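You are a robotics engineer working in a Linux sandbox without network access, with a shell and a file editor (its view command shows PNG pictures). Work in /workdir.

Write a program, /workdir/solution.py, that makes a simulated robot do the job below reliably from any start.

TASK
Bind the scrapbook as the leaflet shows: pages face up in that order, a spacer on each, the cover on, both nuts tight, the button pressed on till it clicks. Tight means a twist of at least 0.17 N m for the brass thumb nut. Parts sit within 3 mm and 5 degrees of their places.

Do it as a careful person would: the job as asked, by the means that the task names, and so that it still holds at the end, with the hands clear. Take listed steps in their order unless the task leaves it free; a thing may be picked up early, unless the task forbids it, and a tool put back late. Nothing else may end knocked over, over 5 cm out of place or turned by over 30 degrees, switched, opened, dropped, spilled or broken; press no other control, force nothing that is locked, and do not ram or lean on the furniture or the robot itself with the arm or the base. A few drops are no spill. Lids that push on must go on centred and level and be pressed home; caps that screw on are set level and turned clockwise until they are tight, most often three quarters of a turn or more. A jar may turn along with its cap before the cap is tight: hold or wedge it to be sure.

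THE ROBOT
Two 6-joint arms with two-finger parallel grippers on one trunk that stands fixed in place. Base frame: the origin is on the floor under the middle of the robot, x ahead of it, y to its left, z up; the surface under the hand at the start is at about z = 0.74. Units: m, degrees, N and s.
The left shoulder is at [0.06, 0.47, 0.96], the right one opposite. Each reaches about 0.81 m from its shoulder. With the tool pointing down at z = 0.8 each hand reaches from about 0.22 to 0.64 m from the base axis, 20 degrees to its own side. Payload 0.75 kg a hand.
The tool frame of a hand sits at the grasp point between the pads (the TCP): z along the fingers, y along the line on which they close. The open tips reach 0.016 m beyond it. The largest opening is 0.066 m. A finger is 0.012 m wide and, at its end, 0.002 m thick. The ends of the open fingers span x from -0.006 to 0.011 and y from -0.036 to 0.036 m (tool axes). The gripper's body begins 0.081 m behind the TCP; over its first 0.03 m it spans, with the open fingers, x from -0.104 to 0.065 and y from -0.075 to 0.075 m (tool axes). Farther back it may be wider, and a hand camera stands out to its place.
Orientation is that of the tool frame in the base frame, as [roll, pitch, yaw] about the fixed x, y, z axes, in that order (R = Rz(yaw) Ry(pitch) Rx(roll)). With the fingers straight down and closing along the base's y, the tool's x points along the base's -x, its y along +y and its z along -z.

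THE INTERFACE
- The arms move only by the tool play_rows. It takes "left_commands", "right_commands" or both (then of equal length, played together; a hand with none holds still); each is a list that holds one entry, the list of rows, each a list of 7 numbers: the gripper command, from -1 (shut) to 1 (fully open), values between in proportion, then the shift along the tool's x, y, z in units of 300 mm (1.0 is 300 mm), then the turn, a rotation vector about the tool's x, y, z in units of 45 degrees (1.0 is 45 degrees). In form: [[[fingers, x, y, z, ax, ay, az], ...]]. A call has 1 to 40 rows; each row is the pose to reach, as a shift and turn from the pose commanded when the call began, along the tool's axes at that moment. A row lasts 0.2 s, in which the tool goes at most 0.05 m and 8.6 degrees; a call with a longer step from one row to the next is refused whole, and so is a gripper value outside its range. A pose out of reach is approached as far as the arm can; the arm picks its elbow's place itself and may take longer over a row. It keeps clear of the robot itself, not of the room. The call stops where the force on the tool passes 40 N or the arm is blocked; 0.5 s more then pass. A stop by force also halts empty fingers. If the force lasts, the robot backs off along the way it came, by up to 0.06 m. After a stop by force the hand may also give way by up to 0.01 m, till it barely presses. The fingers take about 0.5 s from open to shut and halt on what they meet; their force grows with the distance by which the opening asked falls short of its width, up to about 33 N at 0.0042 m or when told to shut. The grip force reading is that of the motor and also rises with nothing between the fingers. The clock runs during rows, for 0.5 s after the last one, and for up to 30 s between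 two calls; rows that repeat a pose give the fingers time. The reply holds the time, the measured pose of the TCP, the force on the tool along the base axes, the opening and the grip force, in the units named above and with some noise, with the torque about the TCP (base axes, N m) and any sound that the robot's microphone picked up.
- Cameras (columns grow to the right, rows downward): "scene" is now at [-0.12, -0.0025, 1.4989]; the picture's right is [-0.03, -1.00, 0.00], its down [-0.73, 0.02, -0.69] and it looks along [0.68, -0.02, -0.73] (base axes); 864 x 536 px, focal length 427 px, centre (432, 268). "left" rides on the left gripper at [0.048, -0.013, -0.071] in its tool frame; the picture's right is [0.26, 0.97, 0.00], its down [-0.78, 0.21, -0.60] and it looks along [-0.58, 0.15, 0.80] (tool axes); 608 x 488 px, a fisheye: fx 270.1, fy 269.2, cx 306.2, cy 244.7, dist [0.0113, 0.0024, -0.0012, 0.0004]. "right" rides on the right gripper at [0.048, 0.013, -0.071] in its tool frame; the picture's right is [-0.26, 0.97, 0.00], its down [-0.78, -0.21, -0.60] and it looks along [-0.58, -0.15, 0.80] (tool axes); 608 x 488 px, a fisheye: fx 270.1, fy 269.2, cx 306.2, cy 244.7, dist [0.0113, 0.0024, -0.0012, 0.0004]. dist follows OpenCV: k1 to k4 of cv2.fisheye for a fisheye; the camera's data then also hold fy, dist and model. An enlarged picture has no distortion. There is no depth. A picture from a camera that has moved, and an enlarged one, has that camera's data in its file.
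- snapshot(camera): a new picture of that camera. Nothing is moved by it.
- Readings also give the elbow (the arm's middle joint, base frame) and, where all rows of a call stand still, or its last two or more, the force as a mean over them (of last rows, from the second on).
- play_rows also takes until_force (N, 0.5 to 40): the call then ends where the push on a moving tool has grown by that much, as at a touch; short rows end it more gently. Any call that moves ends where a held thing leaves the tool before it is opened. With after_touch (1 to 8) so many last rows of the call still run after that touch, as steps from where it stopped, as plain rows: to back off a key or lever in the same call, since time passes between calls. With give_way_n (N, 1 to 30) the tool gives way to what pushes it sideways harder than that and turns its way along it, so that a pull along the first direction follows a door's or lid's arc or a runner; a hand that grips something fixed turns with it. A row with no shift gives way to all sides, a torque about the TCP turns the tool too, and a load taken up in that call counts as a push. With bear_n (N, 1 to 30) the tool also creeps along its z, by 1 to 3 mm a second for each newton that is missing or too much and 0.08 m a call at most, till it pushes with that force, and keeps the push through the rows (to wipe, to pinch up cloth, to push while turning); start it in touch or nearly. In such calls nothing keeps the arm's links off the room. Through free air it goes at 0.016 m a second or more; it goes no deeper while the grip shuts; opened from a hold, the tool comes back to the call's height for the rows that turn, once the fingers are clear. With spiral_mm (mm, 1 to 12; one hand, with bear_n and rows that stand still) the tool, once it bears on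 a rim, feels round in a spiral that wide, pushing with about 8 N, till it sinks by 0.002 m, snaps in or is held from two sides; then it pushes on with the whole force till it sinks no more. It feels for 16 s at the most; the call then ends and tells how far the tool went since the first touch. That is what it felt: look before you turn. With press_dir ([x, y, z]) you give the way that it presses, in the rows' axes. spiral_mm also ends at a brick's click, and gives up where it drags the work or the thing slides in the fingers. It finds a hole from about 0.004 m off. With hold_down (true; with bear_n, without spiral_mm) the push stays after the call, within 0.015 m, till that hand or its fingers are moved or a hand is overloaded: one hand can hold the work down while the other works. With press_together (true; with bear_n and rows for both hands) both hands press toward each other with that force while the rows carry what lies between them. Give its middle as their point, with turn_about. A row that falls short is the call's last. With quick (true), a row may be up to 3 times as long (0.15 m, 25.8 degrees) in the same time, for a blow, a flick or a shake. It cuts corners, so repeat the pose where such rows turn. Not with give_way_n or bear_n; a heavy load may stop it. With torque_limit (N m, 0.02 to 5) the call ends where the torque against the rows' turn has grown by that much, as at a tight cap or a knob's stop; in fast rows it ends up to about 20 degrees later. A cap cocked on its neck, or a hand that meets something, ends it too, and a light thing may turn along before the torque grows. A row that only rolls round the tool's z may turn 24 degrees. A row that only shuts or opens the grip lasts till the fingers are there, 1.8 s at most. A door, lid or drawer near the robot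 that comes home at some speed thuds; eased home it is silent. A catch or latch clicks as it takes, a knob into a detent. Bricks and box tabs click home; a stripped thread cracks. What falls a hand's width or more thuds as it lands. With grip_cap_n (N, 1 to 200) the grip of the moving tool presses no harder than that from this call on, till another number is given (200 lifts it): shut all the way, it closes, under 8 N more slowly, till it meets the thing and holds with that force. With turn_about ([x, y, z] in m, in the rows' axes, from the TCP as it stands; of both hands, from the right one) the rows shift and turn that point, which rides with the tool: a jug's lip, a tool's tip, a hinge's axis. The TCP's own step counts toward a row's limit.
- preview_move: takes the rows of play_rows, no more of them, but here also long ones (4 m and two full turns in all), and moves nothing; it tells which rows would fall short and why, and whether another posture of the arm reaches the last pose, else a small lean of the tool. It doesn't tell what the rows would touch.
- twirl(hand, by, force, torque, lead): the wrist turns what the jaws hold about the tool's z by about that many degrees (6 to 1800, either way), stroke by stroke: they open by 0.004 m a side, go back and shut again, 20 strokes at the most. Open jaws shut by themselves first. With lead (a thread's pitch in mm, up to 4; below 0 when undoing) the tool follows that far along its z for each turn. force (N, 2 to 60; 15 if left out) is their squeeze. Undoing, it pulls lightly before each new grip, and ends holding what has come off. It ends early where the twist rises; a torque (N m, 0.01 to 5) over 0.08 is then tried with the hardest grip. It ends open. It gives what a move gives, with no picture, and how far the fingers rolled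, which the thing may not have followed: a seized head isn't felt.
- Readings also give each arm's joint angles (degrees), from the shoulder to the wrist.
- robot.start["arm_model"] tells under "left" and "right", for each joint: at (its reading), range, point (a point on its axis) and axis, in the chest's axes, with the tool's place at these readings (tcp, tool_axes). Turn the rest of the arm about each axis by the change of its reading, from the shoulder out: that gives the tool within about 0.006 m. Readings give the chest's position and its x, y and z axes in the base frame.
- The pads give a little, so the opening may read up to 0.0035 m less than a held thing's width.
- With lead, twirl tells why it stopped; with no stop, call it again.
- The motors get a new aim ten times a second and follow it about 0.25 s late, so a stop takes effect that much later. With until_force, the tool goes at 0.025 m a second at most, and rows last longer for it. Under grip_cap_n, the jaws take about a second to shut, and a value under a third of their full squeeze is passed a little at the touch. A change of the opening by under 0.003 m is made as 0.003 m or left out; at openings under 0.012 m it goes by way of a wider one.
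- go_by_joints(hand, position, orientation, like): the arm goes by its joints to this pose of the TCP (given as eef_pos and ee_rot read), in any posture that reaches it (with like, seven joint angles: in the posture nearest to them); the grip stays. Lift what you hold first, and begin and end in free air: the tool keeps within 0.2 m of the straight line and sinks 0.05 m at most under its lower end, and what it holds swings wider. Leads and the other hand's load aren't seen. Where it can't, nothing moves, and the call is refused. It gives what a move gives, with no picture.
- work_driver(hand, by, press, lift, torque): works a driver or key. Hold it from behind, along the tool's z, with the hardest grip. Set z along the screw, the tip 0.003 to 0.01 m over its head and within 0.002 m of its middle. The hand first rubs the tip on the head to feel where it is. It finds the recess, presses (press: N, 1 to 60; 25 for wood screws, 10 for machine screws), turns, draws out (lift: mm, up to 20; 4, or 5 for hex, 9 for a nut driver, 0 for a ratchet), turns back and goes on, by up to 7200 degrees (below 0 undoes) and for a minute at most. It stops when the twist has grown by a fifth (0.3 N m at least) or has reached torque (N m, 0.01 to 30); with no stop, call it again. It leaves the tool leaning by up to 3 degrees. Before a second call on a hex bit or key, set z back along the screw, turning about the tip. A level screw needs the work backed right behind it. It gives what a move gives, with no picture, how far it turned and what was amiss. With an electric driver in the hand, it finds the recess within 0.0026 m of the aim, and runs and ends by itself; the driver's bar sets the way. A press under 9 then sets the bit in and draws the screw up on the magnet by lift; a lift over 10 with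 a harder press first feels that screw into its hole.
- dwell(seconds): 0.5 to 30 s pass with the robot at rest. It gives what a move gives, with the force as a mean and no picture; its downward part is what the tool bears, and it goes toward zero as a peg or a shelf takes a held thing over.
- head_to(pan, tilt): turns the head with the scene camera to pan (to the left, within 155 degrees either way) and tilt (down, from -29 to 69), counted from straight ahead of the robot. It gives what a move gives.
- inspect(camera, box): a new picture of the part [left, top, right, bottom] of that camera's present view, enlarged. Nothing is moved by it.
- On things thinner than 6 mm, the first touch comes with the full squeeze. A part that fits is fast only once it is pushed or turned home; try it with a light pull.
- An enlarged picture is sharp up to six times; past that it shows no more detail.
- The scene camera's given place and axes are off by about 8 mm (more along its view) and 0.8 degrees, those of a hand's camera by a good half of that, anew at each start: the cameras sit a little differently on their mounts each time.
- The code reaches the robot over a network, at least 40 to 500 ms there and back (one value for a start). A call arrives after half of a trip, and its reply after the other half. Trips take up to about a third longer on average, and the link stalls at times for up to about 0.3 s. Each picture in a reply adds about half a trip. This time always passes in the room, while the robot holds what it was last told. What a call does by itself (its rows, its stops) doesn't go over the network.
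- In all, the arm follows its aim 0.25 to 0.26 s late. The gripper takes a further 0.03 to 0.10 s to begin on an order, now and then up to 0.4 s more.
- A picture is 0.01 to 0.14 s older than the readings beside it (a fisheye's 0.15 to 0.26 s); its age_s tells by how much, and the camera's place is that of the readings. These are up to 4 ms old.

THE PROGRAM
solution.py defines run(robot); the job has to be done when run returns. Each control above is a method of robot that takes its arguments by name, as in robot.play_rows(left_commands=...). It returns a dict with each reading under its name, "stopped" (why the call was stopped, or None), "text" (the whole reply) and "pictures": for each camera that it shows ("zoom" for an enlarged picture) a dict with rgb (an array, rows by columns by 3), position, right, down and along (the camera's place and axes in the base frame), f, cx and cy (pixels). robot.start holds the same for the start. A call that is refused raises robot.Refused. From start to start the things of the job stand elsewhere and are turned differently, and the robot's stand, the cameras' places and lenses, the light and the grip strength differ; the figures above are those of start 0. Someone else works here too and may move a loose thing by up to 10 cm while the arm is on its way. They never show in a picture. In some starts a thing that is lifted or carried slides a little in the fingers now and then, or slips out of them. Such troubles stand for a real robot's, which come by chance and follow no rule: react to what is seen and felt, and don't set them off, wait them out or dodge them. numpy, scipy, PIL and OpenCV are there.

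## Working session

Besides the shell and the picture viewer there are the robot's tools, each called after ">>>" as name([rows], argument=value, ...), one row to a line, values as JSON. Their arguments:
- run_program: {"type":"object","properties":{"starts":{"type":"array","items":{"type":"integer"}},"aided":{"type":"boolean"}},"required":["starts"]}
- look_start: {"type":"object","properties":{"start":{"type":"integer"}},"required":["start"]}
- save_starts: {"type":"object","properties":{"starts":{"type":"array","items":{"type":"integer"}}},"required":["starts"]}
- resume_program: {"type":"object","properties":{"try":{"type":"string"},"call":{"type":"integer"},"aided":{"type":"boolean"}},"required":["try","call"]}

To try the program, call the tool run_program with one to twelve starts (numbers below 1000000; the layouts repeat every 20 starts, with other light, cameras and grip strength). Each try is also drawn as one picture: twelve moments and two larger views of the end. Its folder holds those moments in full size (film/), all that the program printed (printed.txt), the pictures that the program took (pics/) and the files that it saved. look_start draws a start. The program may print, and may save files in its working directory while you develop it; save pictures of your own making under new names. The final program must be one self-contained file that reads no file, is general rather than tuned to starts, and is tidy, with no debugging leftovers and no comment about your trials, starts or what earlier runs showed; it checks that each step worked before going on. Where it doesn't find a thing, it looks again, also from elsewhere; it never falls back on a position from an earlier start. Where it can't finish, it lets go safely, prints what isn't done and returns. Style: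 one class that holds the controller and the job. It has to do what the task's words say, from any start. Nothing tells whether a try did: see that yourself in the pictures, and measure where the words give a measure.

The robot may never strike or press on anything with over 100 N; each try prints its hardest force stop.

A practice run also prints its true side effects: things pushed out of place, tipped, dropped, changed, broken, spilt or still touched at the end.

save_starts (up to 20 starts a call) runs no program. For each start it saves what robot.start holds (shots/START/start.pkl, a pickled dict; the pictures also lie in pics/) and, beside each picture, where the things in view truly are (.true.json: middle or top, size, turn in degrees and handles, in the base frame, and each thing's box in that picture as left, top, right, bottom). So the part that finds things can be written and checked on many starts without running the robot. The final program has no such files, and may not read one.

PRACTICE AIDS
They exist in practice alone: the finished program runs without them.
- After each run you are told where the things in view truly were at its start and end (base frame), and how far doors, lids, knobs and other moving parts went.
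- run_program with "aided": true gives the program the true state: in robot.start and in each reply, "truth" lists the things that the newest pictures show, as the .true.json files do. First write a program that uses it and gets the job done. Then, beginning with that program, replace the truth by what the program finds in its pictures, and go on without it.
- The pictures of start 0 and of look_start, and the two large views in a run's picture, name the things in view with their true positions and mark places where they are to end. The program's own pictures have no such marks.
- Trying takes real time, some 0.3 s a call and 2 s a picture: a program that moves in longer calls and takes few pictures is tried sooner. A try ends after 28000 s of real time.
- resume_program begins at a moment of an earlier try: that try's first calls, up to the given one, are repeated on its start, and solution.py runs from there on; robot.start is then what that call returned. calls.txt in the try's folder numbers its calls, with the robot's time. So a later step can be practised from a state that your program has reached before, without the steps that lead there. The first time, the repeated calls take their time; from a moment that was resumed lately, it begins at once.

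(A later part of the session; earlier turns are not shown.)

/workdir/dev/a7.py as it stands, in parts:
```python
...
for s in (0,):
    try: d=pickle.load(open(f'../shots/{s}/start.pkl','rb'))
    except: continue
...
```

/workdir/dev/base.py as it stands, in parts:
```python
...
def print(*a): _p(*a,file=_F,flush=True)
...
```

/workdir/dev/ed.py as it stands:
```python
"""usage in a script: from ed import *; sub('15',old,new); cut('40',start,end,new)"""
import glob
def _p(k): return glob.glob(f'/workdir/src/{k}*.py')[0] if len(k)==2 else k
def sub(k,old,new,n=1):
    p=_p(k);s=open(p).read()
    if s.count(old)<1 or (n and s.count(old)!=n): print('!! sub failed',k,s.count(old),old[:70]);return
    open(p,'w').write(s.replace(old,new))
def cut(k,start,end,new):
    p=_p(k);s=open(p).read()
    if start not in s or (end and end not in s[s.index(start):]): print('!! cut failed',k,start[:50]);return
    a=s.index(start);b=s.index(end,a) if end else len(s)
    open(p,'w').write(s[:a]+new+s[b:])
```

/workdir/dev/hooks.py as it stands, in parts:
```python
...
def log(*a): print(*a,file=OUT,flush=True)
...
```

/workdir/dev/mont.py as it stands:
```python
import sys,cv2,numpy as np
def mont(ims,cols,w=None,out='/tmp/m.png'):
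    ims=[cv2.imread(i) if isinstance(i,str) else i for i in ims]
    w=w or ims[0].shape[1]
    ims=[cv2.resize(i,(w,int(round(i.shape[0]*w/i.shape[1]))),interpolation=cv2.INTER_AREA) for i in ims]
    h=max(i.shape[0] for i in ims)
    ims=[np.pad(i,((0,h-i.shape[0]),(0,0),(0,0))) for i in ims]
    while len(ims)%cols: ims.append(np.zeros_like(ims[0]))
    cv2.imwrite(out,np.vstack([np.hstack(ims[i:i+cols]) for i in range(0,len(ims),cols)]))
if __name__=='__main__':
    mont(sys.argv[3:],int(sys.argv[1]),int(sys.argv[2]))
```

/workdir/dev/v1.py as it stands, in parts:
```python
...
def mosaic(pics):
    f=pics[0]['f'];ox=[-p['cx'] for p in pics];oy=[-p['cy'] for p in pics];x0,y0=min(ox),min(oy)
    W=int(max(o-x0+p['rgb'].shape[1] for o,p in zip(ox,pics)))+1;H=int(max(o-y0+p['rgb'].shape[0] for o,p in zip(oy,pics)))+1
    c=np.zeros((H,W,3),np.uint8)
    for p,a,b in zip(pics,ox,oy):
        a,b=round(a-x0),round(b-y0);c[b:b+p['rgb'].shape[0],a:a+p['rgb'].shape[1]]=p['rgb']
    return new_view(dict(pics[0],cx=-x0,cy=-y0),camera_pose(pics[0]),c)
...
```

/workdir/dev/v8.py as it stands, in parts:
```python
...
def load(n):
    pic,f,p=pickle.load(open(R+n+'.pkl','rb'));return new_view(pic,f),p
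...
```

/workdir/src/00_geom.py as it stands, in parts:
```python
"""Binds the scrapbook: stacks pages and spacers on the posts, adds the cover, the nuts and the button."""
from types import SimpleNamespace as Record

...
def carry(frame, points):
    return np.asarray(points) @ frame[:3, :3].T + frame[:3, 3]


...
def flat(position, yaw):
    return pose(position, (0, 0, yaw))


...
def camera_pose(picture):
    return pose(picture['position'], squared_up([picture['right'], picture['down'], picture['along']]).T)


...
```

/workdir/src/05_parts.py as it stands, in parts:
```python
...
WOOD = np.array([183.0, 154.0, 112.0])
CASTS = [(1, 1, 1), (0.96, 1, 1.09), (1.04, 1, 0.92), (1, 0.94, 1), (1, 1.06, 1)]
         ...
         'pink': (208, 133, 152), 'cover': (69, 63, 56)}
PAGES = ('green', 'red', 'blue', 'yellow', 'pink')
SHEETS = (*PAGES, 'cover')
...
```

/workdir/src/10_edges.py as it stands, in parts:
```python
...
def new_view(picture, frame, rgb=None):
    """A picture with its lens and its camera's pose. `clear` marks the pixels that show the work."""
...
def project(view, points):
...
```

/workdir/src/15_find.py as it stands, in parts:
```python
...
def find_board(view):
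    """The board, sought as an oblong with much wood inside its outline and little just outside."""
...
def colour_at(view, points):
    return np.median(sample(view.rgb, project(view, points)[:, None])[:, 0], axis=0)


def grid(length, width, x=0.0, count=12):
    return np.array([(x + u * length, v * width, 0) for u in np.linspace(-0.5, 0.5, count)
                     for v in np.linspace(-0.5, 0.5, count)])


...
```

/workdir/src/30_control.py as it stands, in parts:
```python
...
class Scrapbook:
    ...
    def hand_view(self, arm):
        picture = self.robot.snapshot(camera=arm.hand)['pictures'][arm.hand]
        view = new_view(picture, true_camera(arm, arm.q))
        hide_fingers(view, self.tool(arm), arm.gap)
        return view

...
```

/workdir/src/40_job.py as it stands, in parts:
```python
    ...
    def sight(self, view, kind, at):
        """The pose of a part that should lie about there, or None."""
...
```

View /tmp/m.png

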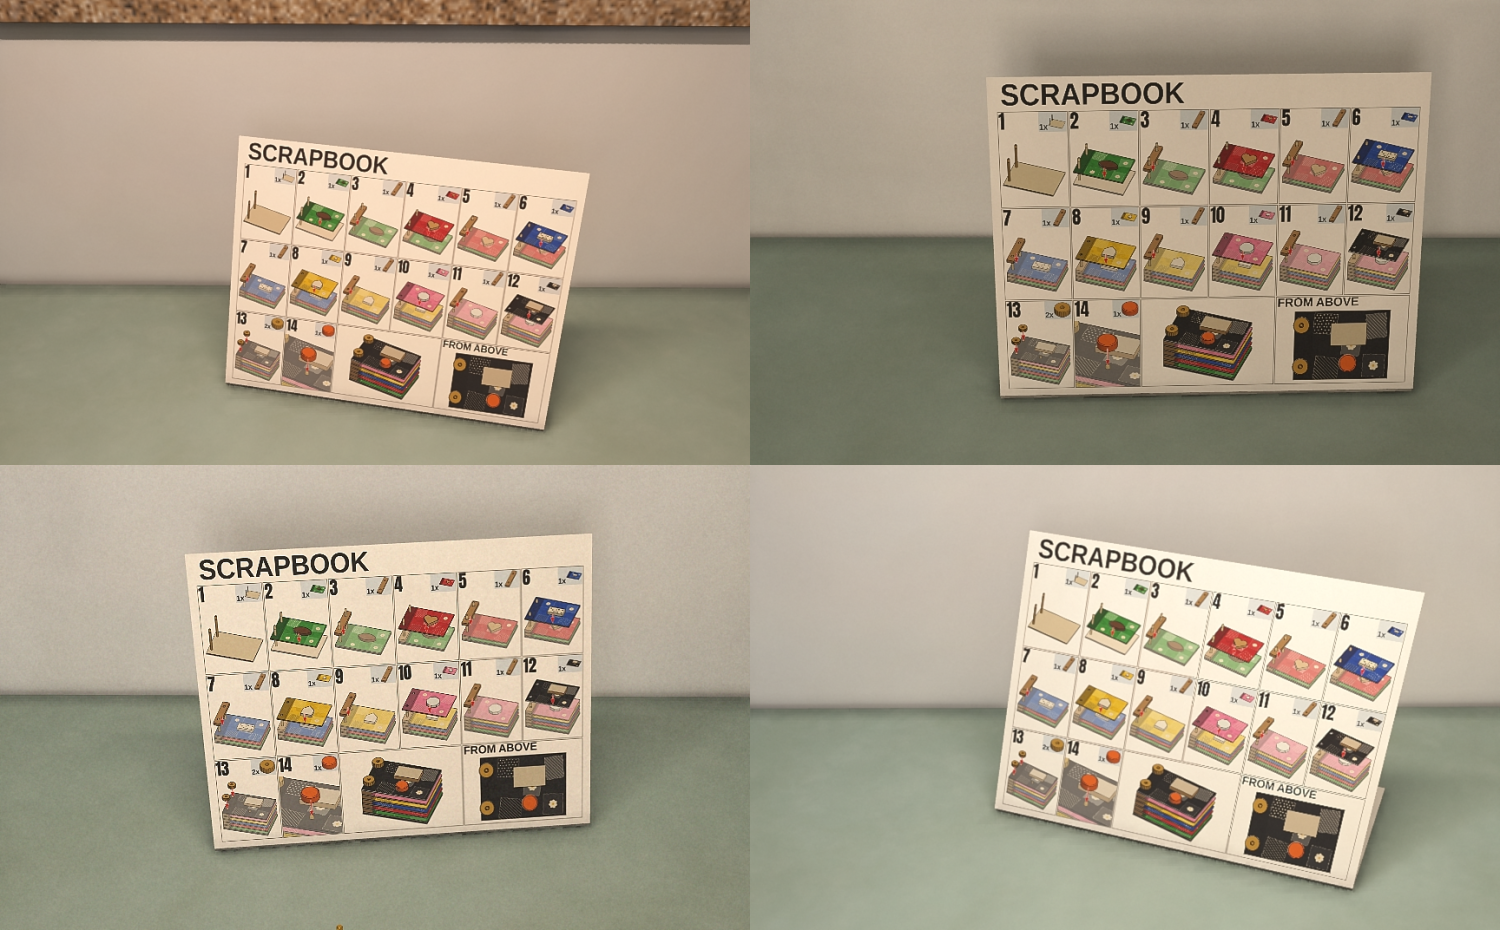

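```bash
cd /workdir; cat > src/17_leaflet.py <<'E'


def order_in(rgb, size):
    """The pages in the order of the leaflet's steps, or None. Size: that of a drawn page, in pixels.

    Each page is drawn once in full colour: three in a row and two more under the first two of these.
    """
    shades = rgb / (rgb.max(axis=2, keepdims=True) + 8)
    spots = {}
    for name, ink in INKS.items():
        likeness = np.exp(-((shades - ink) ** 2).sum(axis=2) / 0.16 ** 2)
        spots[name] = np.array(cv2.minMaxLoc(cv2.GaussianBlur(likeness, (0, 0), size / 4))[3])
    downward = sorted(spots, key=lambda name: spots[name][1])
    order = [name for row in (downward[:3], downward[3:]) for name in sorted(row, key=lambda name: spots[name][0])]
    first, second, third, fourth, fifth = (spots[name] for name in order)
    across = (third - first) / 2
    misfit = np.linalg.norm([second - first - across, fifth - fourth - across, (fourth - first) * (1, 0)], axis=1)
    return order if (misfit < np.linalg.norm(across) * np.array((0.25, 0.25, 0.4))).all() else None
E
cat > dev/v10.py <<'E'
exec(open('dev/v1.py').read().split("if __name__")[0])
INKS={'green':(.3,.92,.3),'red':(.95,.2,.2),'blue':(.2,.36,.93),'yellow':(.96,.8,.2),'pink':(.96,.5,.66)}
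for s in (40,43,44,45,47,49,52,55,57,58):
    d=pickle.load(open(f'runs/014_start{s}/log.pkl','rb'));L=d['log']
    v=mosaic([L[1]['pic'],L[2]['pic']]);b=find_board(v);bare=np.vstack([grid(0.02,0.8,-0.005),grid(0.12,0.16,-0.08)]);g=WOOD/colour_at(v,carry(b,bare))
    p=L[3]['pic'];rgb=cv2.GaussianBlur(p['rgb'].astype(np.float32),(0,0),.6)
    print(s,[ (lambda o:o and ''.join(x[0] for x in o))(order_in((rgb*g*c).astype(np.float32),p['f']*.04)) for c in CASTS],end=' ')
    r=(rgb*g).astype(np.float32);sh=r/(r.max(axis=2,keepdims=True)+8)
    for n,ink in INKS.items():
        l=np.exp(-((sh-ink)**2).sum(axis=2)/.16**2);_,m,_,u=cv2.minMaxLoc(cv2.GaussianBlur(l,(0,0),p['f']*.01))
        w=l[u[1]-15:u[1]+15,u[0]-20:u[0]+20];print(n[0],'%.2f'%m,np.median(sh[u[1]-15:u[1]+15,u[0]-20:u[0]+20][w>np.median(w)],axis=0),end=' ')
    vv=new_view(p,camera_pose(p));print(project(vv,carry(b,[(.33,0,.11)]))[0].round(),u)
E
python3 dev/v10.py
```

```text
40 ['grbyp', 'grbyp', 'grbyp', 'grbyp', 'grbyp'] g 0.01 [0.63 0.93 0.47] r 0.20 [0.95 0.33 0.29] b 0.01 [0.49 0.59 0.93] y 0.38 [0.96 0.75 0.26] p 0.39 [0.96 0.55 0.59] [403. 381.] (478, 340)
43 ['grbyp', 'grbyp', 'grbyp', 'grbyp', 'grbyp'] g 0.04 [0.53 0.93 0.43] r 0.23 [0.95 0.29 0.26] b 0.04 [0.4  0.52 0.94] y 0.39 [0.96 0.75 0.23] p 0.42 [0.96 0.53 0.6 ] [395. 329.] (559, 285)
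44 ['grbyp', 'grbyp', 'grbyp', 'grbyp', 'grbyp'] g 0.03 [0.55 0.93 0.45] r 0.19 [0.95 0.31 0.28] b 0.02 [0.43 0.55 0.94] y 0.37 [0.96 0.75 0.25] p 0.39 [0.96 0.55 0.6 ] [466. 319.] (488, 273)
45 ['grbyp', 'grbyp', 'grbyp', 'grbyp', 'grbyp'] g 0.02 [0.6  0.94 0.53] r 0.12 [0.96 0.34 0.34] b 0.04 [0.45 0.55 0.94] y 0.33 [0.96 0.79 0.32] p 0.42 [0.96 0.58 0.67] [409. 401.] (387, 361)
47 ['grbyp', 'grbyp', 'grbyp', 'grbyp', 'grbyp'] g 0.03 [0.58 0.93 0.49] r 0.18 [0.95 0.33 0.31] b 0.03 [0.43 0.55 0.94] y 0.37 [0.96 0.76 0.28] p 0.45 [0.96 0.55 0.62] [450. 379.] (427, 363)
49 ['grbyp', 'grbyp', 'grbyp', 'grbyp', 'grbyp'] g 0.02 [0.6  0.93 0.45] r 0.17 [0.95 0.33 0.29] b 0.01 [0.49 0.58 0.93] y 0.36 [0.95 0.74 0.24] p 0.35 [0.96 0.54 0.58] [510. 332.] (536, 297)
52 ['grbyp', 'grbyp', 'grbyp', 'grbyp', 'grbyp'] g 0.03 [0.54 0.93 0.43] r 0.19 [0.95 0.3  0.28] b 0.03 [0.42 0.54 0.93] y 0.40 [0.96 0.76 0.24] p 0.40 [0.96 0.54 0.6 ] [407. 356.] (599, 301)
55 ['grbyp', 'grbyp', 'grbyp', 'grbyp', 'grbyp'] g 0.02 [0.58 0.93 0.43] r 0.20 [0.95 0.31 0.28] b 0.01 [0.46 0.55 0.93] y 0.38 [0.95 0.74 0.24] p 0.35 [0.95 0.54 0.57] [386. 352.] (528, 300)
57 ['grbyp', 'grbyp', 'grbyp', 'grbyp', 'grbyp'] g 0.02 [0.6  0.93 0.48] r 0.18 [0.95 0.33 0.31] b 0.02 [0.47 0.57 0.93] y 0.38 [0.96 0.75 0.28] p 0.40 [0.96 0.55 0.6 ] [395. 385.] (403, 343)
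58 ['grbyp', 'grbyp', 'grbyp', 'grbyp', 'grbyp'] g 0.02 [0.6  0.94 0.48] r 0.16 [0.96 0.33 0.31] b 0.02 [0.46 0.57 0.95] y 0.37 [0.96 0.77 0.28] p 0.41 [0.96 0.57 0.63] [400. 375.] (486, 335)
```

```bash
cd /workdir; cat >> dev/v10.py <<'E'
    if s==43:
        for u in ((409,184),(565,182),(729,179),(412,286),(568,283),(497,202),(655,200),(340,306),(497,305),(655,303)):
            w=r[u[1]-8:u[1]+8,u[0]+12:u[0]+24].reshape(-1,3);print('    ',u,np.median(w,axis=0),np.median(w/(w.max(axis=1,keepdims=True)+8),axis=0))
E
python3 dev/v10.py | grep '^    '
```

```text
     (409, 184) [ 94.13 140.12  78.92] [0.66 0.94 0.53]
     (565, 182) [165.61  54.34  46.8 ] [0.95 0.32 0.28]
     (729, 179) [ 64.64  74.83 126.24] [0.48 0.6  0.94]
     (412, 286) [205.26 162.03  42.49] [0.96 0.76 0.2 ]
     (568, 283) [200.8  110.04 125.68] [0.96 0.57 0.62]
     (497, 202) [150.22 169.43 125.51] [0.85 0.95 0.7 ]
     (655, 200) [189.78 114.31 103.86] [0.96 0.58 0.53]
     (340, 306) [139.36 144.21 163.69] [0.83 0.83 0.95]
     (497, 305) [211.07 180.96 100.3 ] [0.96 0.83 0.46]
     (655, 303) [200.42 150.33 145.19] [0.96 0.74 0.71]
```

```bash
cd /workdir; cat > src/17_leaflet.py <<'E'


def order_in(rgb, focal):
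    """The pages in the order of the leaflet's steps, or None where the picture does not show it.

    Each page is drawn once in full colour. Pink is too like the paled red to be sought: it has the step that is left.
    """
    shades = rgb / (rgb.max(axis=2, keepdims=True) + 8)
    spots = {}
    for name, ink in INKS.items():
        likeness = np.exp(-((shades - ink) ** 2).sum(axis=2) / 0.15 ** 2).astype(np.float32)
        blobs = cv2.GaussianBlur(likeness, (0, 0), 0.01 * focal) - cv2.GaussianBlur(likeness, (0, 0), 0.03 * focal)
        spots[name] = np.array(cv2.minMaxLoc(blobs)[3]) / focal

    def misfit(order):
        return np.linalg.norm(np.std([spots[name] - STEPS[order.index(name)] for name in spots], axis=0))
    best = min(permutations(PAGES), key=misfit)
    return best if misfit(best) < 0.025 else None
E
PYTHONPATH=dev python3 - <<'E'
from ed import *
sub('00',"from types import","from itertools import permutations\nfrom types import")
sub('05',"PAGES = (","""# On the leaflet: the colours of the pages, and where the steps that add a page are, as angles of sight.
INKS = {'green': (0.56, 0.93, 0.46), 'red': (0.95, 0.31, 0.29), 'blue': (0.43, 0.55, 0.94), 'yellow': (0.96, 0.76, 0.24)}
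STEPS = np.array([(0, 0), (1, 0), (2, 0), (0, 1), (1, 1)]) * (0.117, 0.077)
PAGES = (""")
E
cat > dev/v10.py <<'E'
exec(open('dev/v1.py').read().split("if __name__")[0])
src=open('src/17_leaflet.py').read().replace("return best if misfit(best) < 0.025 else None","return ''.join(x[0] for x in best)+' %.3f/%.3f'%tuple(sorted(map(misfit,permutations(PAGES)))[:2])");exec(src)
for s in (40,43,44,45,47,49,52,55,57,58):
    d=pickle.load(open(f'runs/014_start{s}/log.pkl','rb'));L=d['log']
    v=mosaic([L[1]['pic'],L[2]['pic']]);b=find_board(v);bare=np.vstack([grid(0.02,0.8,-0.005),grid(0.12,0.16,-0.08)]);g=WOOD/colour_at(v,carry(b,bare))
    p=L[3]['pic'];rgb=cv2.GaussianBlur(p['rgb'].astype(np.float32),(0,0),.6)
    print(s,[order_in(rgb*g*c,p['f']) for c in CASTS])
for s in range(20):
    p=pickle.load(open(f'shots/{s}/start.pkl','rb'))['pictures']['scene'];v=new_view(p,camera_pose(p))
    t=[t for t in json.load(open(f'shots/{s}/pics/000_scene.true.json'))['things'] if 'board' in t['name']][0];b=flat((*t['centre'][:2],.751),0)
    g=WOOD/colour_at(v,carry(b,bare));u=project(v,carry(b,[(.33,-.03,.13)]))[0].astype(int)
    im=cv2.resize(v.rgb[max(u[1]-89,0):u[1]+89,u[0]-144:u[0]+144],None,fx=3,fy=3)
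    print(s,[order_in(im*g*c,p['f']*3) for c in CASTS[:3]])
E
python3 dev/v10.py
```

```text
40 ['grbyp 0.012/0.033', 'grbyp 0.013/0.034', 'grbyp 0.012/0.034', 'grbyp 0.012/0.034', 'grbyp 0.013/0.034']
43 ['grbyp 0.006/0.034', 'grbyp 0.006/0.034', 'grbyp 0.007/0.034', 'grbyp 0.006/0.034', 'grbyp 0.007/0.034']
44 ['grbyp 0.008/0.035', 'grbyp 0.008/0.035', 'grbyp 0.008/0.035', 'grbyp 0.008/0.035', 'grbyp 0.008/0.035']
45 ['grbyp 0.007/0.033', 'grbyp 0.007/0.032', 'grbyp 0.006/0.033', 'grbyp 0.007/0.033', 'grbyp 0.007/0.033']
47 ['grbyp 0.010/0.033', 'grbyp 0.010/0.032', 'grbyp 0.010/0.033', 'grbyp 0.009/0.033', 'grbyp 0.010/0.032']
49 ['grbyp 0.016/0.034', 'grbyp 0.017/0.034', 'grbyp 0.016/0.034', 'grbyp 0.016/0.034', 'grbyp 0.017/0.034']
52 ['grbyp 0.019/0.041', 'grbyp 0.019/0.041', 'grbyp 0.019/0.041', 'grbyp 0.019/0.041', 'grbyp 0.019/0.041']
55 ['grbyp 0.017/0.040', 'grbyp 0.016/0.040', 'grbyp 0.017/0.040', 'grbyp 0.016/0.040', 'grbyp 0.016/0.039']
57 ['grbyp 0.012/0.037', 'grbyp 0.012/0.037', 'grbyp 0.012/0.037', 'grbyp 0.012/0.037', 'grbyp 0.012/0.037']
58 ['grbyp 0.016/0.034', 'grbyp 0.017/0.034', 'grbyp 0.017/0.035', 'grbyp 0.016/0.034', 'grbyp 0.017/0.034']
0 ['grbyp 0.009/0.032', 'grbyp 0.010/0.033', 'grbyp 0.009/0.032']
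1 ['gpbry 0.209/0.210', 'gpbry 0.208/0.209', 'gpbry 0.230/0.230']
2 ['pbygr 0.190/0.197', 'pbygr 0.194/0.200', 'pbygr 0.207/0.211']
3 ['grbpy 0.108/0.120', 'grbpy 0.108/0.120', 'grbpy 0.109/0.120']
4 ['rbpgy 0.160/0.163', 'rbpgy 0.160/0.163', 'rbpgy 0.160/0.163']
5 ['gpbry 0.153/0.155', 'gpbry 0.153/0.156', 'gpbry 0.155/0.155']
6 ['grbpy 0.150/0.163', 'grbpy 0.150/0.163', 'grbpy 0.150/0.163']
7 ['grbpy 0.137/0.149', 'gpbry 0.155/0.161', 'grbpy 0.166/0.167']
8 ['grbyp 0.018/0.039', 'grbyp 0.018/0.039', 'grbyp 0.018/0.039']
9 ['grbpy 0.135/0.150', 'grbpy 0.135/0.150', 'grbpy 0.141/0.153']
10 ['grbyp 0.022/0.039', 'grbyp 0.023/0.040', 'grbyp 0.022/0.039']
11 ['grbyp 0.008/0.035', 'grbyp 0.008/0.035', 'grbyp 0.008/0.035']
12 ['gpbry 0.262/0.262', 'gpbry 0.237/0.237', 'gpbry 0.263/0.263']
13 ['gpbry 0.130/0.136', 'gpbry 0.130/0.136', 'gpbry 0.129/0.134']
14 ['rpbgy 0.167/0.167', 'gpbry 0.171/0.171', 'rpbgy 0.194/0.194']
15 ['gpbry 0.147/0.152', 'gpbry 0.148/0.152', 'gpbry 0.160/0.166']
16 ['gbyrp 0.153/0.155', 'gbyrp 0.153/0.155', 'gbyrp 0.152/0.155']
17 ['gpbry 0.179/0.179', 'gpbry 0.183/0.183', 'gbyrp 0.200/0.200']
18 ['grbyp 0.026/0.040', 'grbyp 0.027/0.041', 'grbyp 0.026/0.040']
19 ['grbyp 0.017/0.039', 'grbyp 0.017/0.039', 'grbyp 0.017/0.039']
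```

```bash
cd /workdir; cat > dev/v11.py <<'E'
exec(open('dev/lib.py').read())
ims=[];bare=np.vstack([grid(0.02,0.8,-0.005),grid(0.12,0.16,-0.08)])
for s in (1,2,3,4,6,12,13,14,16):
    p=pickle.load(open(f'shots/{s}/start.pkl','rb'))['pictures']['scene'];v=new_view(p,camera_pose(p))
    t=[t for t in json.load(open(f'shots/{s}/pics/000_scene.true.json'))['things'] if 'board' in t['name']][0];b=flat((*t['centre'][:2],.751),0)
    g=WOOD/colour_at(v,carry(b,bare));u=project(v,carry(b,[(.33,-.03,.13)]))[0].astype(int)
    im=cv2.resize(p['rgb'][max(u[1]-89,0):u[1]+89,u[0]-144:u[0]+144],None,fx=3,fy=3);ims.append(im[...,::-1].copy())
mont(ims,3,400)
E
rm -f /tmp/m.png; python3 dev/v11.py
```

```text
(no output)
```

View /tmp/m.png

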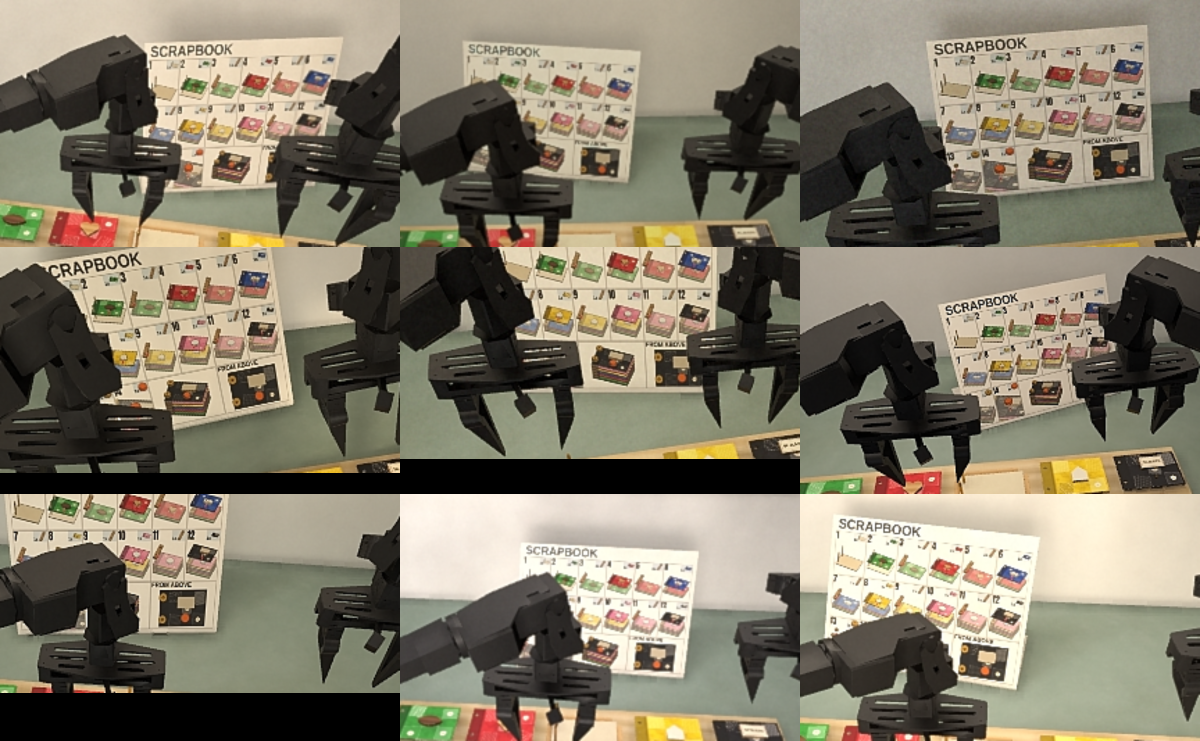

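```bash
cd /workdir; ls; wc -l src/*.py; ls dev; ls runs | tail -5
```

```text
dev
lay.py
m.py
pics
runs
shots
solution.py
src
start0
  158 src/00_geom.py
   47 src/05_parts.py
  189 src/10_edges.py
  237 src/15_find.py
   18 src/17_leaflet.py
   63 src/20_calib.py
  135 src/25_plan.py
  208 src/30_control.py
  288 src/40_job.py
   49 src/45_finish.py
 1392 total
a1.py
a2.py
a3.py
a4.py
a5.py
a6.py
a7.py
b1.py
b2.py
base.py
e1.py
e10.py
e11.py
e12.py
e13.py
e14.py
e15.py
e16.py
e17.py
e2.py
e3.py
e4.py
e5.py
e6.py
e7.py
e8.py
e9.py
ed.py
hooks.py
kin.py
lib.py
mk.py
mont.py
v0.py
v1.py
v10.py
v11.py
v2.py
v3.py
v4.py
v5.py
v8.py
v9.py
vis.py
029_start43
030_start43
031_start43
032_start43
033_start43
```

```bash
cd /workdir; cat src/00_geom.py src/05_parts.py
```

```text
"""Binds the scrapbook: stacks pages and spacers on the posts, adds the cover, the nuts and the button."""
from itertools import permutations
from types import SimpleNamespace as Record

import cv2
import numpy as np
from scipy.optimize import least_squares
from scipy.spatial.transform import Rotation

HANDS = ('left', 'right')
JOINTS = [0, 1, 3, 4, 5, 6]
MM = 0.001
DEG = np.pi / 180
ROW = np.array([0.3] * 3 + [45 * DEG] * 3)

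Unfinished = RuntimeError


# ---------------------------------------------------------------- poses

def pose(position=(0, 0, 0), turn=(0, 0, 0)):
    """4 x 4 pose from a position and a rotation vector or matrix."""
    out = np.eye(4)
    turn = np.asarray(turn, float)
    out[:3, :3] = turn if turn.ndim == 2 else cv2.Rodrigues(turn)[0]
    out[:3, 3] = position
    return out


def step(twist):
    return pose(twist[:3], twist[3:])


def twist_of(frame):
    skew = np.array([frame[2, 1] - frame[1, 2], frame[0, 2] - frame[2, 0], frame[1, 0] - frame[0, 1]]) / 2
    sine, cosine = np.linalg.norm(skew), (np.trace(frame[:3, :3]) - 1) / 2
    if cosine < 0:
        return np.r_[frame[:3, 3], Rotation.from_matrix(frame[:3, :3]).as_rotvec()]
    return np.r_[frame[:3, 3], skew * (np.arctan2(sine, cosine) / sine if sine > 1e-12 else 1)]


def inverse(frame):
    return pose(-frame[:3, :3].T @ frame[:3, 3], frame[:3, :3].T)


def carry(frame, points):
    return np.asarray(points) @ frame[:3, :3].T + frame[:3, 3]


def shifted(frame, x=0.0, y=0.0, z=0.0):
    """The frame moved along the base axes."""
    return pose((x, y, z)) @ frame


def flat(position, yaw):
    return pose(position, (0, 0, yaw))


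def yaw_of(frame):
    return np.arctan2(frame[1, 0] - frame[0, 1], frame[0, 0] + frame[1, 1])


def tilt_of(frame):
    return np.arccos(np.clip(frame[2, 2], -1, 1))


def wrapped(angle, period=2 * np.pi):
    return (angle + period / 2) % period - period / 2


def squared_up(axes):
    u, _, v = np.linalg.svd(np.array(axes, float))
    return u @ v


def hand_down(position, yaw=0.0, lean=0.0):
    """Tool pose with the fingers down, leaning so that they point towards the yaw."""
    return flat(position, yaw) @ pose(turn=(0, np.pi - lean, 0))


def between(start, end, part):
    change = twist_of(inverse(start) @ end)
    return start @ step(change * part)


# ---------------------------------------------------------------- kinematics

def chain(arm, q):
    """Tool pose and Jacobian of the arm model at the joint angles q."""
    frame, axes, points = np.eye(4), [], []
    for axis, point, angle in zip(arm.axes, arm.points, q - arm.home):
        axes.append(frame[:3, :3] @ axis)
        points.append(carry(frame, point))
        turn = cv2.Rodrigues(axis * angle)[0]
        frame = frame @ pose(point - turn @ point, turn)
    tool = frame @ arm.tool
    axes = np.array(axes)
    return tool, np.vstack([np.cross(axes, tool[:3, 3] - np.array(points)).T, axes.T])


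def solve(arm, goal, q):
    """Joint angles near q at which the arm model has the goal pose."""
    q = np.array(q)
    for _ in range(40):
        tool, jacobian = chain(arm, q)
        miss = np.r_[goal[:3, 3] - tool[:3, 3], twist_of(pose(turn=goal[:3, :3] @ tool[:3, :3].T))[3:]]
        if np.abs(miss).max() < 1e-5:
            break
        change = np.linalg.solve(jacobian.T @ jacobian + 1e-5 * np.eye(6), jacobian.T @ miss)
        q += change * min(1, 0.3 / np.abs(change).max())
    return q


def true_tool(arm, q, errors=None):
    """Where the tool truly is at the readings q. The errors: joint offsets, base, camera mount."""
    errors = arm.errors if errors is None else errors
    return arm.base @ step(errors[6:12]) @ inverse(arm.base) @ chain(arm, q + errors[:6])[0]


def true_camera(arm, q, errors=None):
    errors = arm.errors if errors is None else errors
    return true_tool(arm, q, errors) @ arm.mount @ step(errors[12:18])


def readings_for(arm, goal, q):
    """The readings near q at which the tool truly has the goal pose."""
    nominal = arm.base @ inverse(step(arm.errors[6:12])) @ inverse(arm.base) @ goal
    return solve(arm, nominal, q + arm.errors[:6]) - arm.errors[:6]


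def posture_for(arm, goal):
    """The readings, elbow up, at which the tool truly has the goal pose."""
    outward = goal[:2, 3] - arm.base[:2, 3]
    heading = np.arctan2(outward[1], outward[0]) - arm.heading
    q = arm.home + np.r_[heading * arm.axes[0, 2], 0, 0, 0, 0, 0]
    q[5] += yaw_of(inverse(chain(arm, q)[0]) @ goal) * np.sign(arm.axes[5] @ arm.tool[:3, 2])
    return wrapped(readings_for(arm, goal, q))


def camera_pose(picture):
    return pose(picture['position'], squared_up([picture['right'], picture['down'], picture['along']]).T)


def read_pose(reply, hand):
    return pose(reply[hand + '_eef_pos'], Rotation.from_euler('xyz', reply[hand + '_ee_rot'], degrees=True).as_matrix())


def new_arm(start, hand):
    model, chest = start['arm_model'][hand], pose(start['chest position'], squared_up(start['chest axes']).T)
    axes = np.array(model['axis'])[JOINTS] @ chest[:3, :3].T
    points = carry(chest, np.array(model['point'])[JOINTS])
    tool = chest @ pose(model['tcp'], squared_up(model['tool_axes']).T)
    home = np.radians(model['at'])[JOINTS]
    return Record(hand=hand, side=1 if hand == 'left' else -1, axes=axes / np.linalg.norm(axes, axis=1)[:, None],
                  heading=np.arctan2(*(tool[:3, 3] - points[1])[1::-1]), points=points, tool=tool, home=home, base=pose(points[1]), q=home.copy(), lag=np.zeros(6),
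                  limits=np.radians(model['range'])[JOINTS], errors=np.zeros(18), sightings=[], opening=OPEN,
                  covariance=np.diag(ERROR_SPREAD ** 2),
                  mount=inverse(tool) @ camera_pose(start['pictures'][hand]))


# ---------------------------------------------------------------- the robot and the kit

TIP = 0.016
# Slices of a finger: height over the tip, back and front (tool x), thickness.
FINGER = [(0.0, -0.001, 0.009, 0.002), (0.040, -0.006, 0.018, 0.018), (0.050, -0.007, 0.021, 0.042),
          (0.080, -0.012, 0.026, 0.048)]
# Edges are sought in brightness and two colour differences; weaker ones than FAINT count little.
CONTRAST = np.array([[0.35, 0.9, 0.0], [0.45, -0.9, 0.7], [0.2, 0.0, -0.7]], np.float32)
FAINT = 4.0

# Heights are counted from the project board, whose top is set to BOARD_TOP.
BOARD_TOP = 0.751
BOARD = (0.30, 0.86, 0.011)
TABLE_TOP = BOARD_TOP - BOARD[2]
SHEET = (0.140, 0.100, 0.003)
SPACER = (0.100, 0.020, 0.008)
NUT = (0.024, 0.013)
KNURL = 0.009
BUTTON = (0.026, 0.010)
RISER = 0.007
# In a sheet's frame, x runs from the spine to the fore edge and the origin is in the middle of its face.
SPINE = -0.060
HOLE_OFFSET = 0.030
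POST_TOP = 0.071
RELIEF = 0.008
LABEL = (0.052, 0.032, 0.010, 0.016)
STUD = (0.010, -0.026, 0.007)

# Tints: hue, its tolerance, range of saturation, range of brightness.
TINTS = {'green': (120, 35, (0.35, 1), (30, 255)), 'red': (358, 9, (0.6, 1), (50, 255)),
         'blue': (225, 25, (0.45, 1), (30, 255)), 'yellow': (47, 8, (0.65, 1), (70, 255)),
         'pink': (341, 17, (0.3, 0.75), (70, 255)), 'cover': (0, 180, (0, 0.6), (0, 70)),
         'board': (36, 14, (0.25, 0.7), (70, 255)), 'spacer': (28, 12, (0.35, 0.95), (20, 255)),
         'nut': (39, 9, (0.66, 1), (70, 255)), 'button': (16, 9, (0.72, 1), (90, 255))}
WOOD = np.array([183.0, 154.0, 112.0])
CASTS = [(1, 1, 1), (0.96, 1, 1.09), (1.04, 1, 0.92), (1, 0.94, 1), (1, 1.06, 1)]
PAPER = {'green': (75, 142, 61), 'red': (195, 68, 66), 'blue': (56, 83, 155), 'yellow': (213, 185, 66),
         'pink': (208, 133, 152), 'cover': (69, 63, 56)}
# On the leaflet: the colours of the pages, and where the steps that add a page are, as angles of sight.
INKS = {'green': (0.56, 0.93, 0.46), 'red': (0.95, 0.31, 0.29), 'blue': (0.43, 0.55, 0.94), 'yellow': (0.96, 0.76, 0.24)}
STEPS = np.array([(0, 0), (1, 0), (2, 0), (0, 1), (1, 1)]) * (0.117, 0.077)
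PAGES = ('green', 'red', 'blue', 'yellow', 'pink')
SHEETS = (*PAGES, 'cover')
RESTING = dict.fromkeys(SHEETS, BOARD_TOP + RISER + SHEET[2]) | {'spacer': BOARD_TOP + SPACER[2] / 2}
NAMES = {name: name + ' page' for name in PAGES} | {name: name for name in ('cover', 'spacer', 'nut', 'button')}
```

```bash
cd /workdir; cat src/30_control.py
```

```text
# ---------------------------------------------------------------- the controller and the job

OPEN = 0.066
TRAVEL = 0.905
PARK = (0.30, 0.47, 1.05)
# Where the hands look at the board from to calibrate: x, y (to the hand's own side), z, yaw and lean.
LOOKOUTS = [(0.38, 0.27, 0.97, 0, 0), (0.42, 0.34, 0.89, 0, 0), (0.46, 0.28, 0.88, 0, 25), (0.43, 0.22, 0.88, 80, 0),
            (0.40, 0.22, 0.88, -10, -10), (0.43, 0.22, 0.88, -100, 0), (0.42, 0.12, 0.89, 0, 0),
            (0.42, 0.06, 0.89, -35, 22), (0.33, 0.05, 0.89, 20, 0)]
# Where the left hand looks at the book from: x and y in the book's frame, and lean.
BOOK_LOOKOUTS = [(0.0, -0.015, 12), (-0.03, 0.0, 12), (-0.06, -0.02, 20), (-0.06, 0.0, 12), (-0.09, -0.01, 0)]
# Half a stroke of the wrist on a nut, the twist aimed at and the least that counts as tight.
ROLL, FIRM, TIGHT = 160 * DEG, 0.27, 0.21
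SEARCH = np.array([(0, 0), (0, 0), (0, 1.5), (0, -1.5), (1.5, 0), (-1.5, 0)]) * MM


class Scrapbook:
    def __init__(self, robot):
        self.robot = robot
        self.arms = {hand: new_arm(robot.start, hand) for hand in HANDS}
        self.left, self.right = self.arms['left'], self.arms['right']
        self.note(robot.start)
        for arm in self.arms.values():
            arm.aim = arm.read
        self.scene = self.board = self.book = None
        self.parts, self.risers, self.stack = {}, [], 0.0
        self.wanted = dict.fromkeys(SHEETS, 1) | {'spacer': len(PAGES), 'nut': 2, 'button': 1}

    def trace(self, *details):
        pass

    # ------------------------------------------------------------ moving

    def note(self, reply):
        self.reply = reply
        for hand, arm in self.arms.items():
            arm.read = read_pose(reply, hand)
            arm.q = solve(arm, arm.read, np.radians(reply[hand + '_joint angles'])[JOINTS])
            arm.gap = reply[hand + '_finger_gap']
            arm.force = np.array(reply.get(hand + '_mean force', reply[hand + '_wrist_force']))

    def play(self, *paths, hold=3, **options):
        """Plays (arm, legs) paths together; a leg is an aim and the longest step to it. False if it was stopped."""
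        tracks = []
        for arm, legs in paths:
            track = [arm.aim]
            for aim, pace in legs:
                change = twist_of(inverse(track[-1]) @ aim)
                swing = (20 if np.abs(change[:5]).max() < 1e-9 else 8) * DEG
                count = int(np.ceil(max(np.linalg.norm(change[:3]) / pace, np.linalg.norm(change[3:]) / swing) - 1e-6))
                track += [between(track[-1], aim, (k + 1) / count) for k in range(count)]
            tracks.append(track[1:] or track)
        length = max(map(len, tracks)) + hold
        tracks = [track + track[-1:] * (length - len(track)) for track in tracks]
        for first in range(0, length, 40):
            rows = {arm.hand + '_commands': [[[2 * arm.opening / OPEN - 1, *map(float, twist_of(inverse(arm.aim) @ aim) / ROW)]
                                              for aim in track[first:first + 40]]]
                    for (arm, _), track in zip(paths, tracks)}
            self.note(self.robot.play_rows(**rows, **options))
            for (arm, _), track in zip(paths, tracks):
                arm.aim = track[first:first + 40][-1]
            behind = np.array([twist_of(inverse(arm.read) @ arm.aim) for arm, _ in paths])
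            if self.reply['stopped'] or (np.linalg.norm(behind.reshape(-1, 2, 3), axis=2) > (0.08, 15 * DEG)).any():
                self.trace('behind', self.reply['text'][-250:].replace('\n', ' '))
                for arm, _ in paths:
                    arm.aim = arm.read
                return False
        return True

    @staticmethod
    def aim_at(arm, q):
        """The command with which the arm, coming from above, rests at about these readings."""
        return chain(arm, q + arm.lag)[0]

    def aim_for(self, arm, goal):
        return self.aim_at(arm, posture_for(arm, goal))

    @staticmethod
    def tool(arm):
        return true_tool(arm, arm.q)

    def way_to(self, arm, goal):
        """Legs that rise clear of everything on the board, cross over and come down to the goal."""
        q = posture_for(arm, goal)
        aim = self.aim_at(arm, q)
        start = shifted(arm.aim, z=max(0, TRAVEL - self.tool(arm)[2, 3]))
        end = shifted(aim, z=max(0, TRAVEL - goal[2, 3]))
        legs = [(start, 0.02), (end, 0.04), (aim, 0.03)]
        if abs(q[5] - arm.q[5]) > 90 * DEG:
            legs.insert(1, (pose((start + end)[:3, 3] / 2, chain(arm, (q + arm.q) / 2)[0][:3, :3]), 0.04))
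        return legs

    def travel(self, arm, goal, hold=3):
        if not any(self.play((arm, self.way_to(arm, goal)), hold=hold) for _ in range(3)):
            raise Unfinished(f'the {arm.hand} hand is held up on its way')

    def park(self, *arms):
        paths = [(arm, self.way_to(arm, hand_down(np.multiply(PARK, (1, arm.side, 1))))) for arm in arms
                 if np.linalg.norm(arm.read[:3, 3] - np.multiply(PARK, (1, arm.side, 1))) > 0.06]
        if paths:
            self.play(*paths)

    def miss(self, arm, goal, point):
        """By how much the point (tool frame) and the tool's axes are off the goal, in the base frame."""
        tool = self.tool(arm)
        return carry(goal, point) - carry(tool, point), twist_of(pose(turn=goal[:3, :3] @ tool[:3, :3].T))[3:]

    def settle(self, arm, goal, point=(0, 0, 0), within=0.0008, rounds=7):
        """Brings the tool to a goal in free air. The joints stick, so it comes in the same way anew after each correction."""
        aim = self.aim_for(arm, goal)
        outward = np.r_[goal[:2, 3] - arm.base[:2, 3], 0]
        outward /= np.linalg.norm(outward)
        start = 0.004 * outward + 0.007 * arm.side * np.cross((0, 0, 1), outward) + (0, 0, 0.035)
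        for attempt in range(rounds):
            self.play((arm, [(shifted(aim, *start), 0.03), (shifted(aim, z=0.015), 0.012), (aim, 0.006)]), hold=2)
            shift, turn = self.miss(arm, goal, point)
            square = np.linalg.norm(turn) < (0.6 + 0.1 * attempt) * DEG
            if square and np.linalg.norm(shift[:2]) < within and abs(shift[2]) < 0.003:
                break
            pivot = carry(aim, point)
            turn = np.zeros(3) if square else turn
            aim = pose(pivot + shift * (1 if attempt < 2 else 0.6), turn) @ pose(-pivot) @ aim
        arm.lag = solve(arm, arm.aim, arm.q) - arm.q
        return np.linalg.norm(shift[:2])

    def lower(self, arm, goal, point=(0, 0, 0), stride=0.015, play=0.0):
        """Goes down to a goal right under the tool, steering sideways. Gives the height that it could not go."""
        stalled = 0
        for _ in range(14):
            shift = self.miss(arm, goal, point)[0]
            if shift[2] > -0.0005 or stalled > 0.008:
                break
            down = max(shift[2] * (0.8 if shift[2] < -0.004 else 1), -stride)
            steer = np.clip(0.5 * (shift[:2] - np.clip(shift[:2], -play, play)), -0.0015, 0.0015)
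            if not self.play((arm, [(shifted(arm.aim, *steer, down), 0.004)]), hold=1):
                break
            stalled = max(0, stalled - down - (self.miss(arm, goal, point)[0][2] - shift[2]))
        return -self.miss(arm, goal, point)[0][2]

    def set_grip(self, arm, opening, **options):
        arm.opening = min(opening, OPEN)
        self.play((arm, []), hold=3, **options)

    # ------------------------------------------------------------ looking

    def hand_view(self, arm):
        picture = self.robot.snapshot(camera=arm.hand)['pictures'][arm.hand]
        view = new_view(picture, true_camera(arm, arm.q))
        hide_fingers(view, self.tool(arm), arm.gap)
        return view

    def scene_view(self):
        """The work area, pieced together from enlarged pictures of the head's camera."""
        corners = project(self.scene, np.array([(x, y, BOARD_TOP) for x in (0.21, 0.68) for y in (-0.62, 0.68)]))
        height, width = self.scene.clear.shape
        tile = np.array([width // 3, height // 3])
        low, high = np.maximum(corners.min(axis=0), 0), np.minimum(corners.max(axis=0), (width, height))
        counts = np.ceil((high - low) / tile - 0.1).astype(int).clip(1, 3)
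        low = np.clip((low + high - counts * tile) // 2, 0, (width, height) - counts * tile).astype(int)
        tiles = [[self.robot.inspect(camera='scene', box=[*map(int, corner), *map(int, corner + tile)])['pictures']['zoom']
                  for corner in (low + tile * (column, row) for column in range(counts[0]))] for row in range(counts[1])]
        rgb = np.vstack([np.hstack([picture['rgb'] for picture in row]) for row in tiles])
        return new_view(tiles[0][0], self.scene.frame, rgb)

    def aim_head(self):
        self.note(self.robot.head_to(pan=0, tilt=48))
        picture = self.robot.snapshot(camera='scene')['pictures']['scene']
        self.scene = new_view(picture, camera_pose(picture))

    def survey(self):
        """Finds the board and the parts. The first time, the level board also sets the head's camera right."""
        self.park(self.left, self.right)
        view = self.scene_view()
        board = find_board(view)
        if board is None:
            raise Unfinished('the project board is not to be seen')
        if self.board is None:
            eye = view.frame[:3, 3]
            righting = pose(eye, flat((0, 0, 0), yaw_of(board))[:3, :3] @ board[:3, :3].T) @ pose(-eye)
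            righting = shifted(righting, z=BOARD_TOP - (righting @ board)[2, 3])
            view.frame = self.scene.frame = righting @ view.frame
            board = righting @ board
        self.board = flat((*moved_to_height(view, board[:3, 3], BOARD_TOP)[:2], BOARD_TOP), yaw_of(board))
        self.book = self.board @ FRAME if self.book is None else self.book
        hide(view, corners_of((self.book @ pose((0, 0, self.stack / 2)), (*SHEET[:2], self.stack))))
        self.parts = {kind: [] for kind in self.wanted}
        for cast in CASTS:
            if any(len(self.parts[kind]) < count for kind, count in self.wanted.items()):
                found = find_parts(balanced(view, self.board, cast), self.board)
                self.parts = {kind: max(poses, found[kind], key=len) for kind, poses in self.parts.items()}
        self.parts = {kind: [levelled(upright(at)) for at in poses] for kind, poses in self.parts.items()}
        self.trace('survey', view)
        return view

    def calibrate_arms(self):
        """Learns where each tool and its camera truly are, from pictures of the things that the survey found."""
        marks = [('board', self.board)] + [(kind, flat(at[:3, 3] * (1, 1, 0) + (0, 0, height), yaw_of(at)))
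                                           for kind, height in RESTING.items() for at in self.parts[kind]
                                           if tilt_of(at) < 3 * DEG and abs(at[2, 3] - height) < 0.004]
        for arm in self.arms.values():
            for x, y, z, yaw, lean in LOOKOUTS:
                self.travel(arm, hand_down((x, y * arm.side, z), yaw * arm.side * DEG, lean * DEG))
                arm.sightings += sightings_in(self.hand_view(arm), arm, marks)
                if arm.sightings:
                    arm.residue = calibrate(arm, marks)
            self.park(arm)
```

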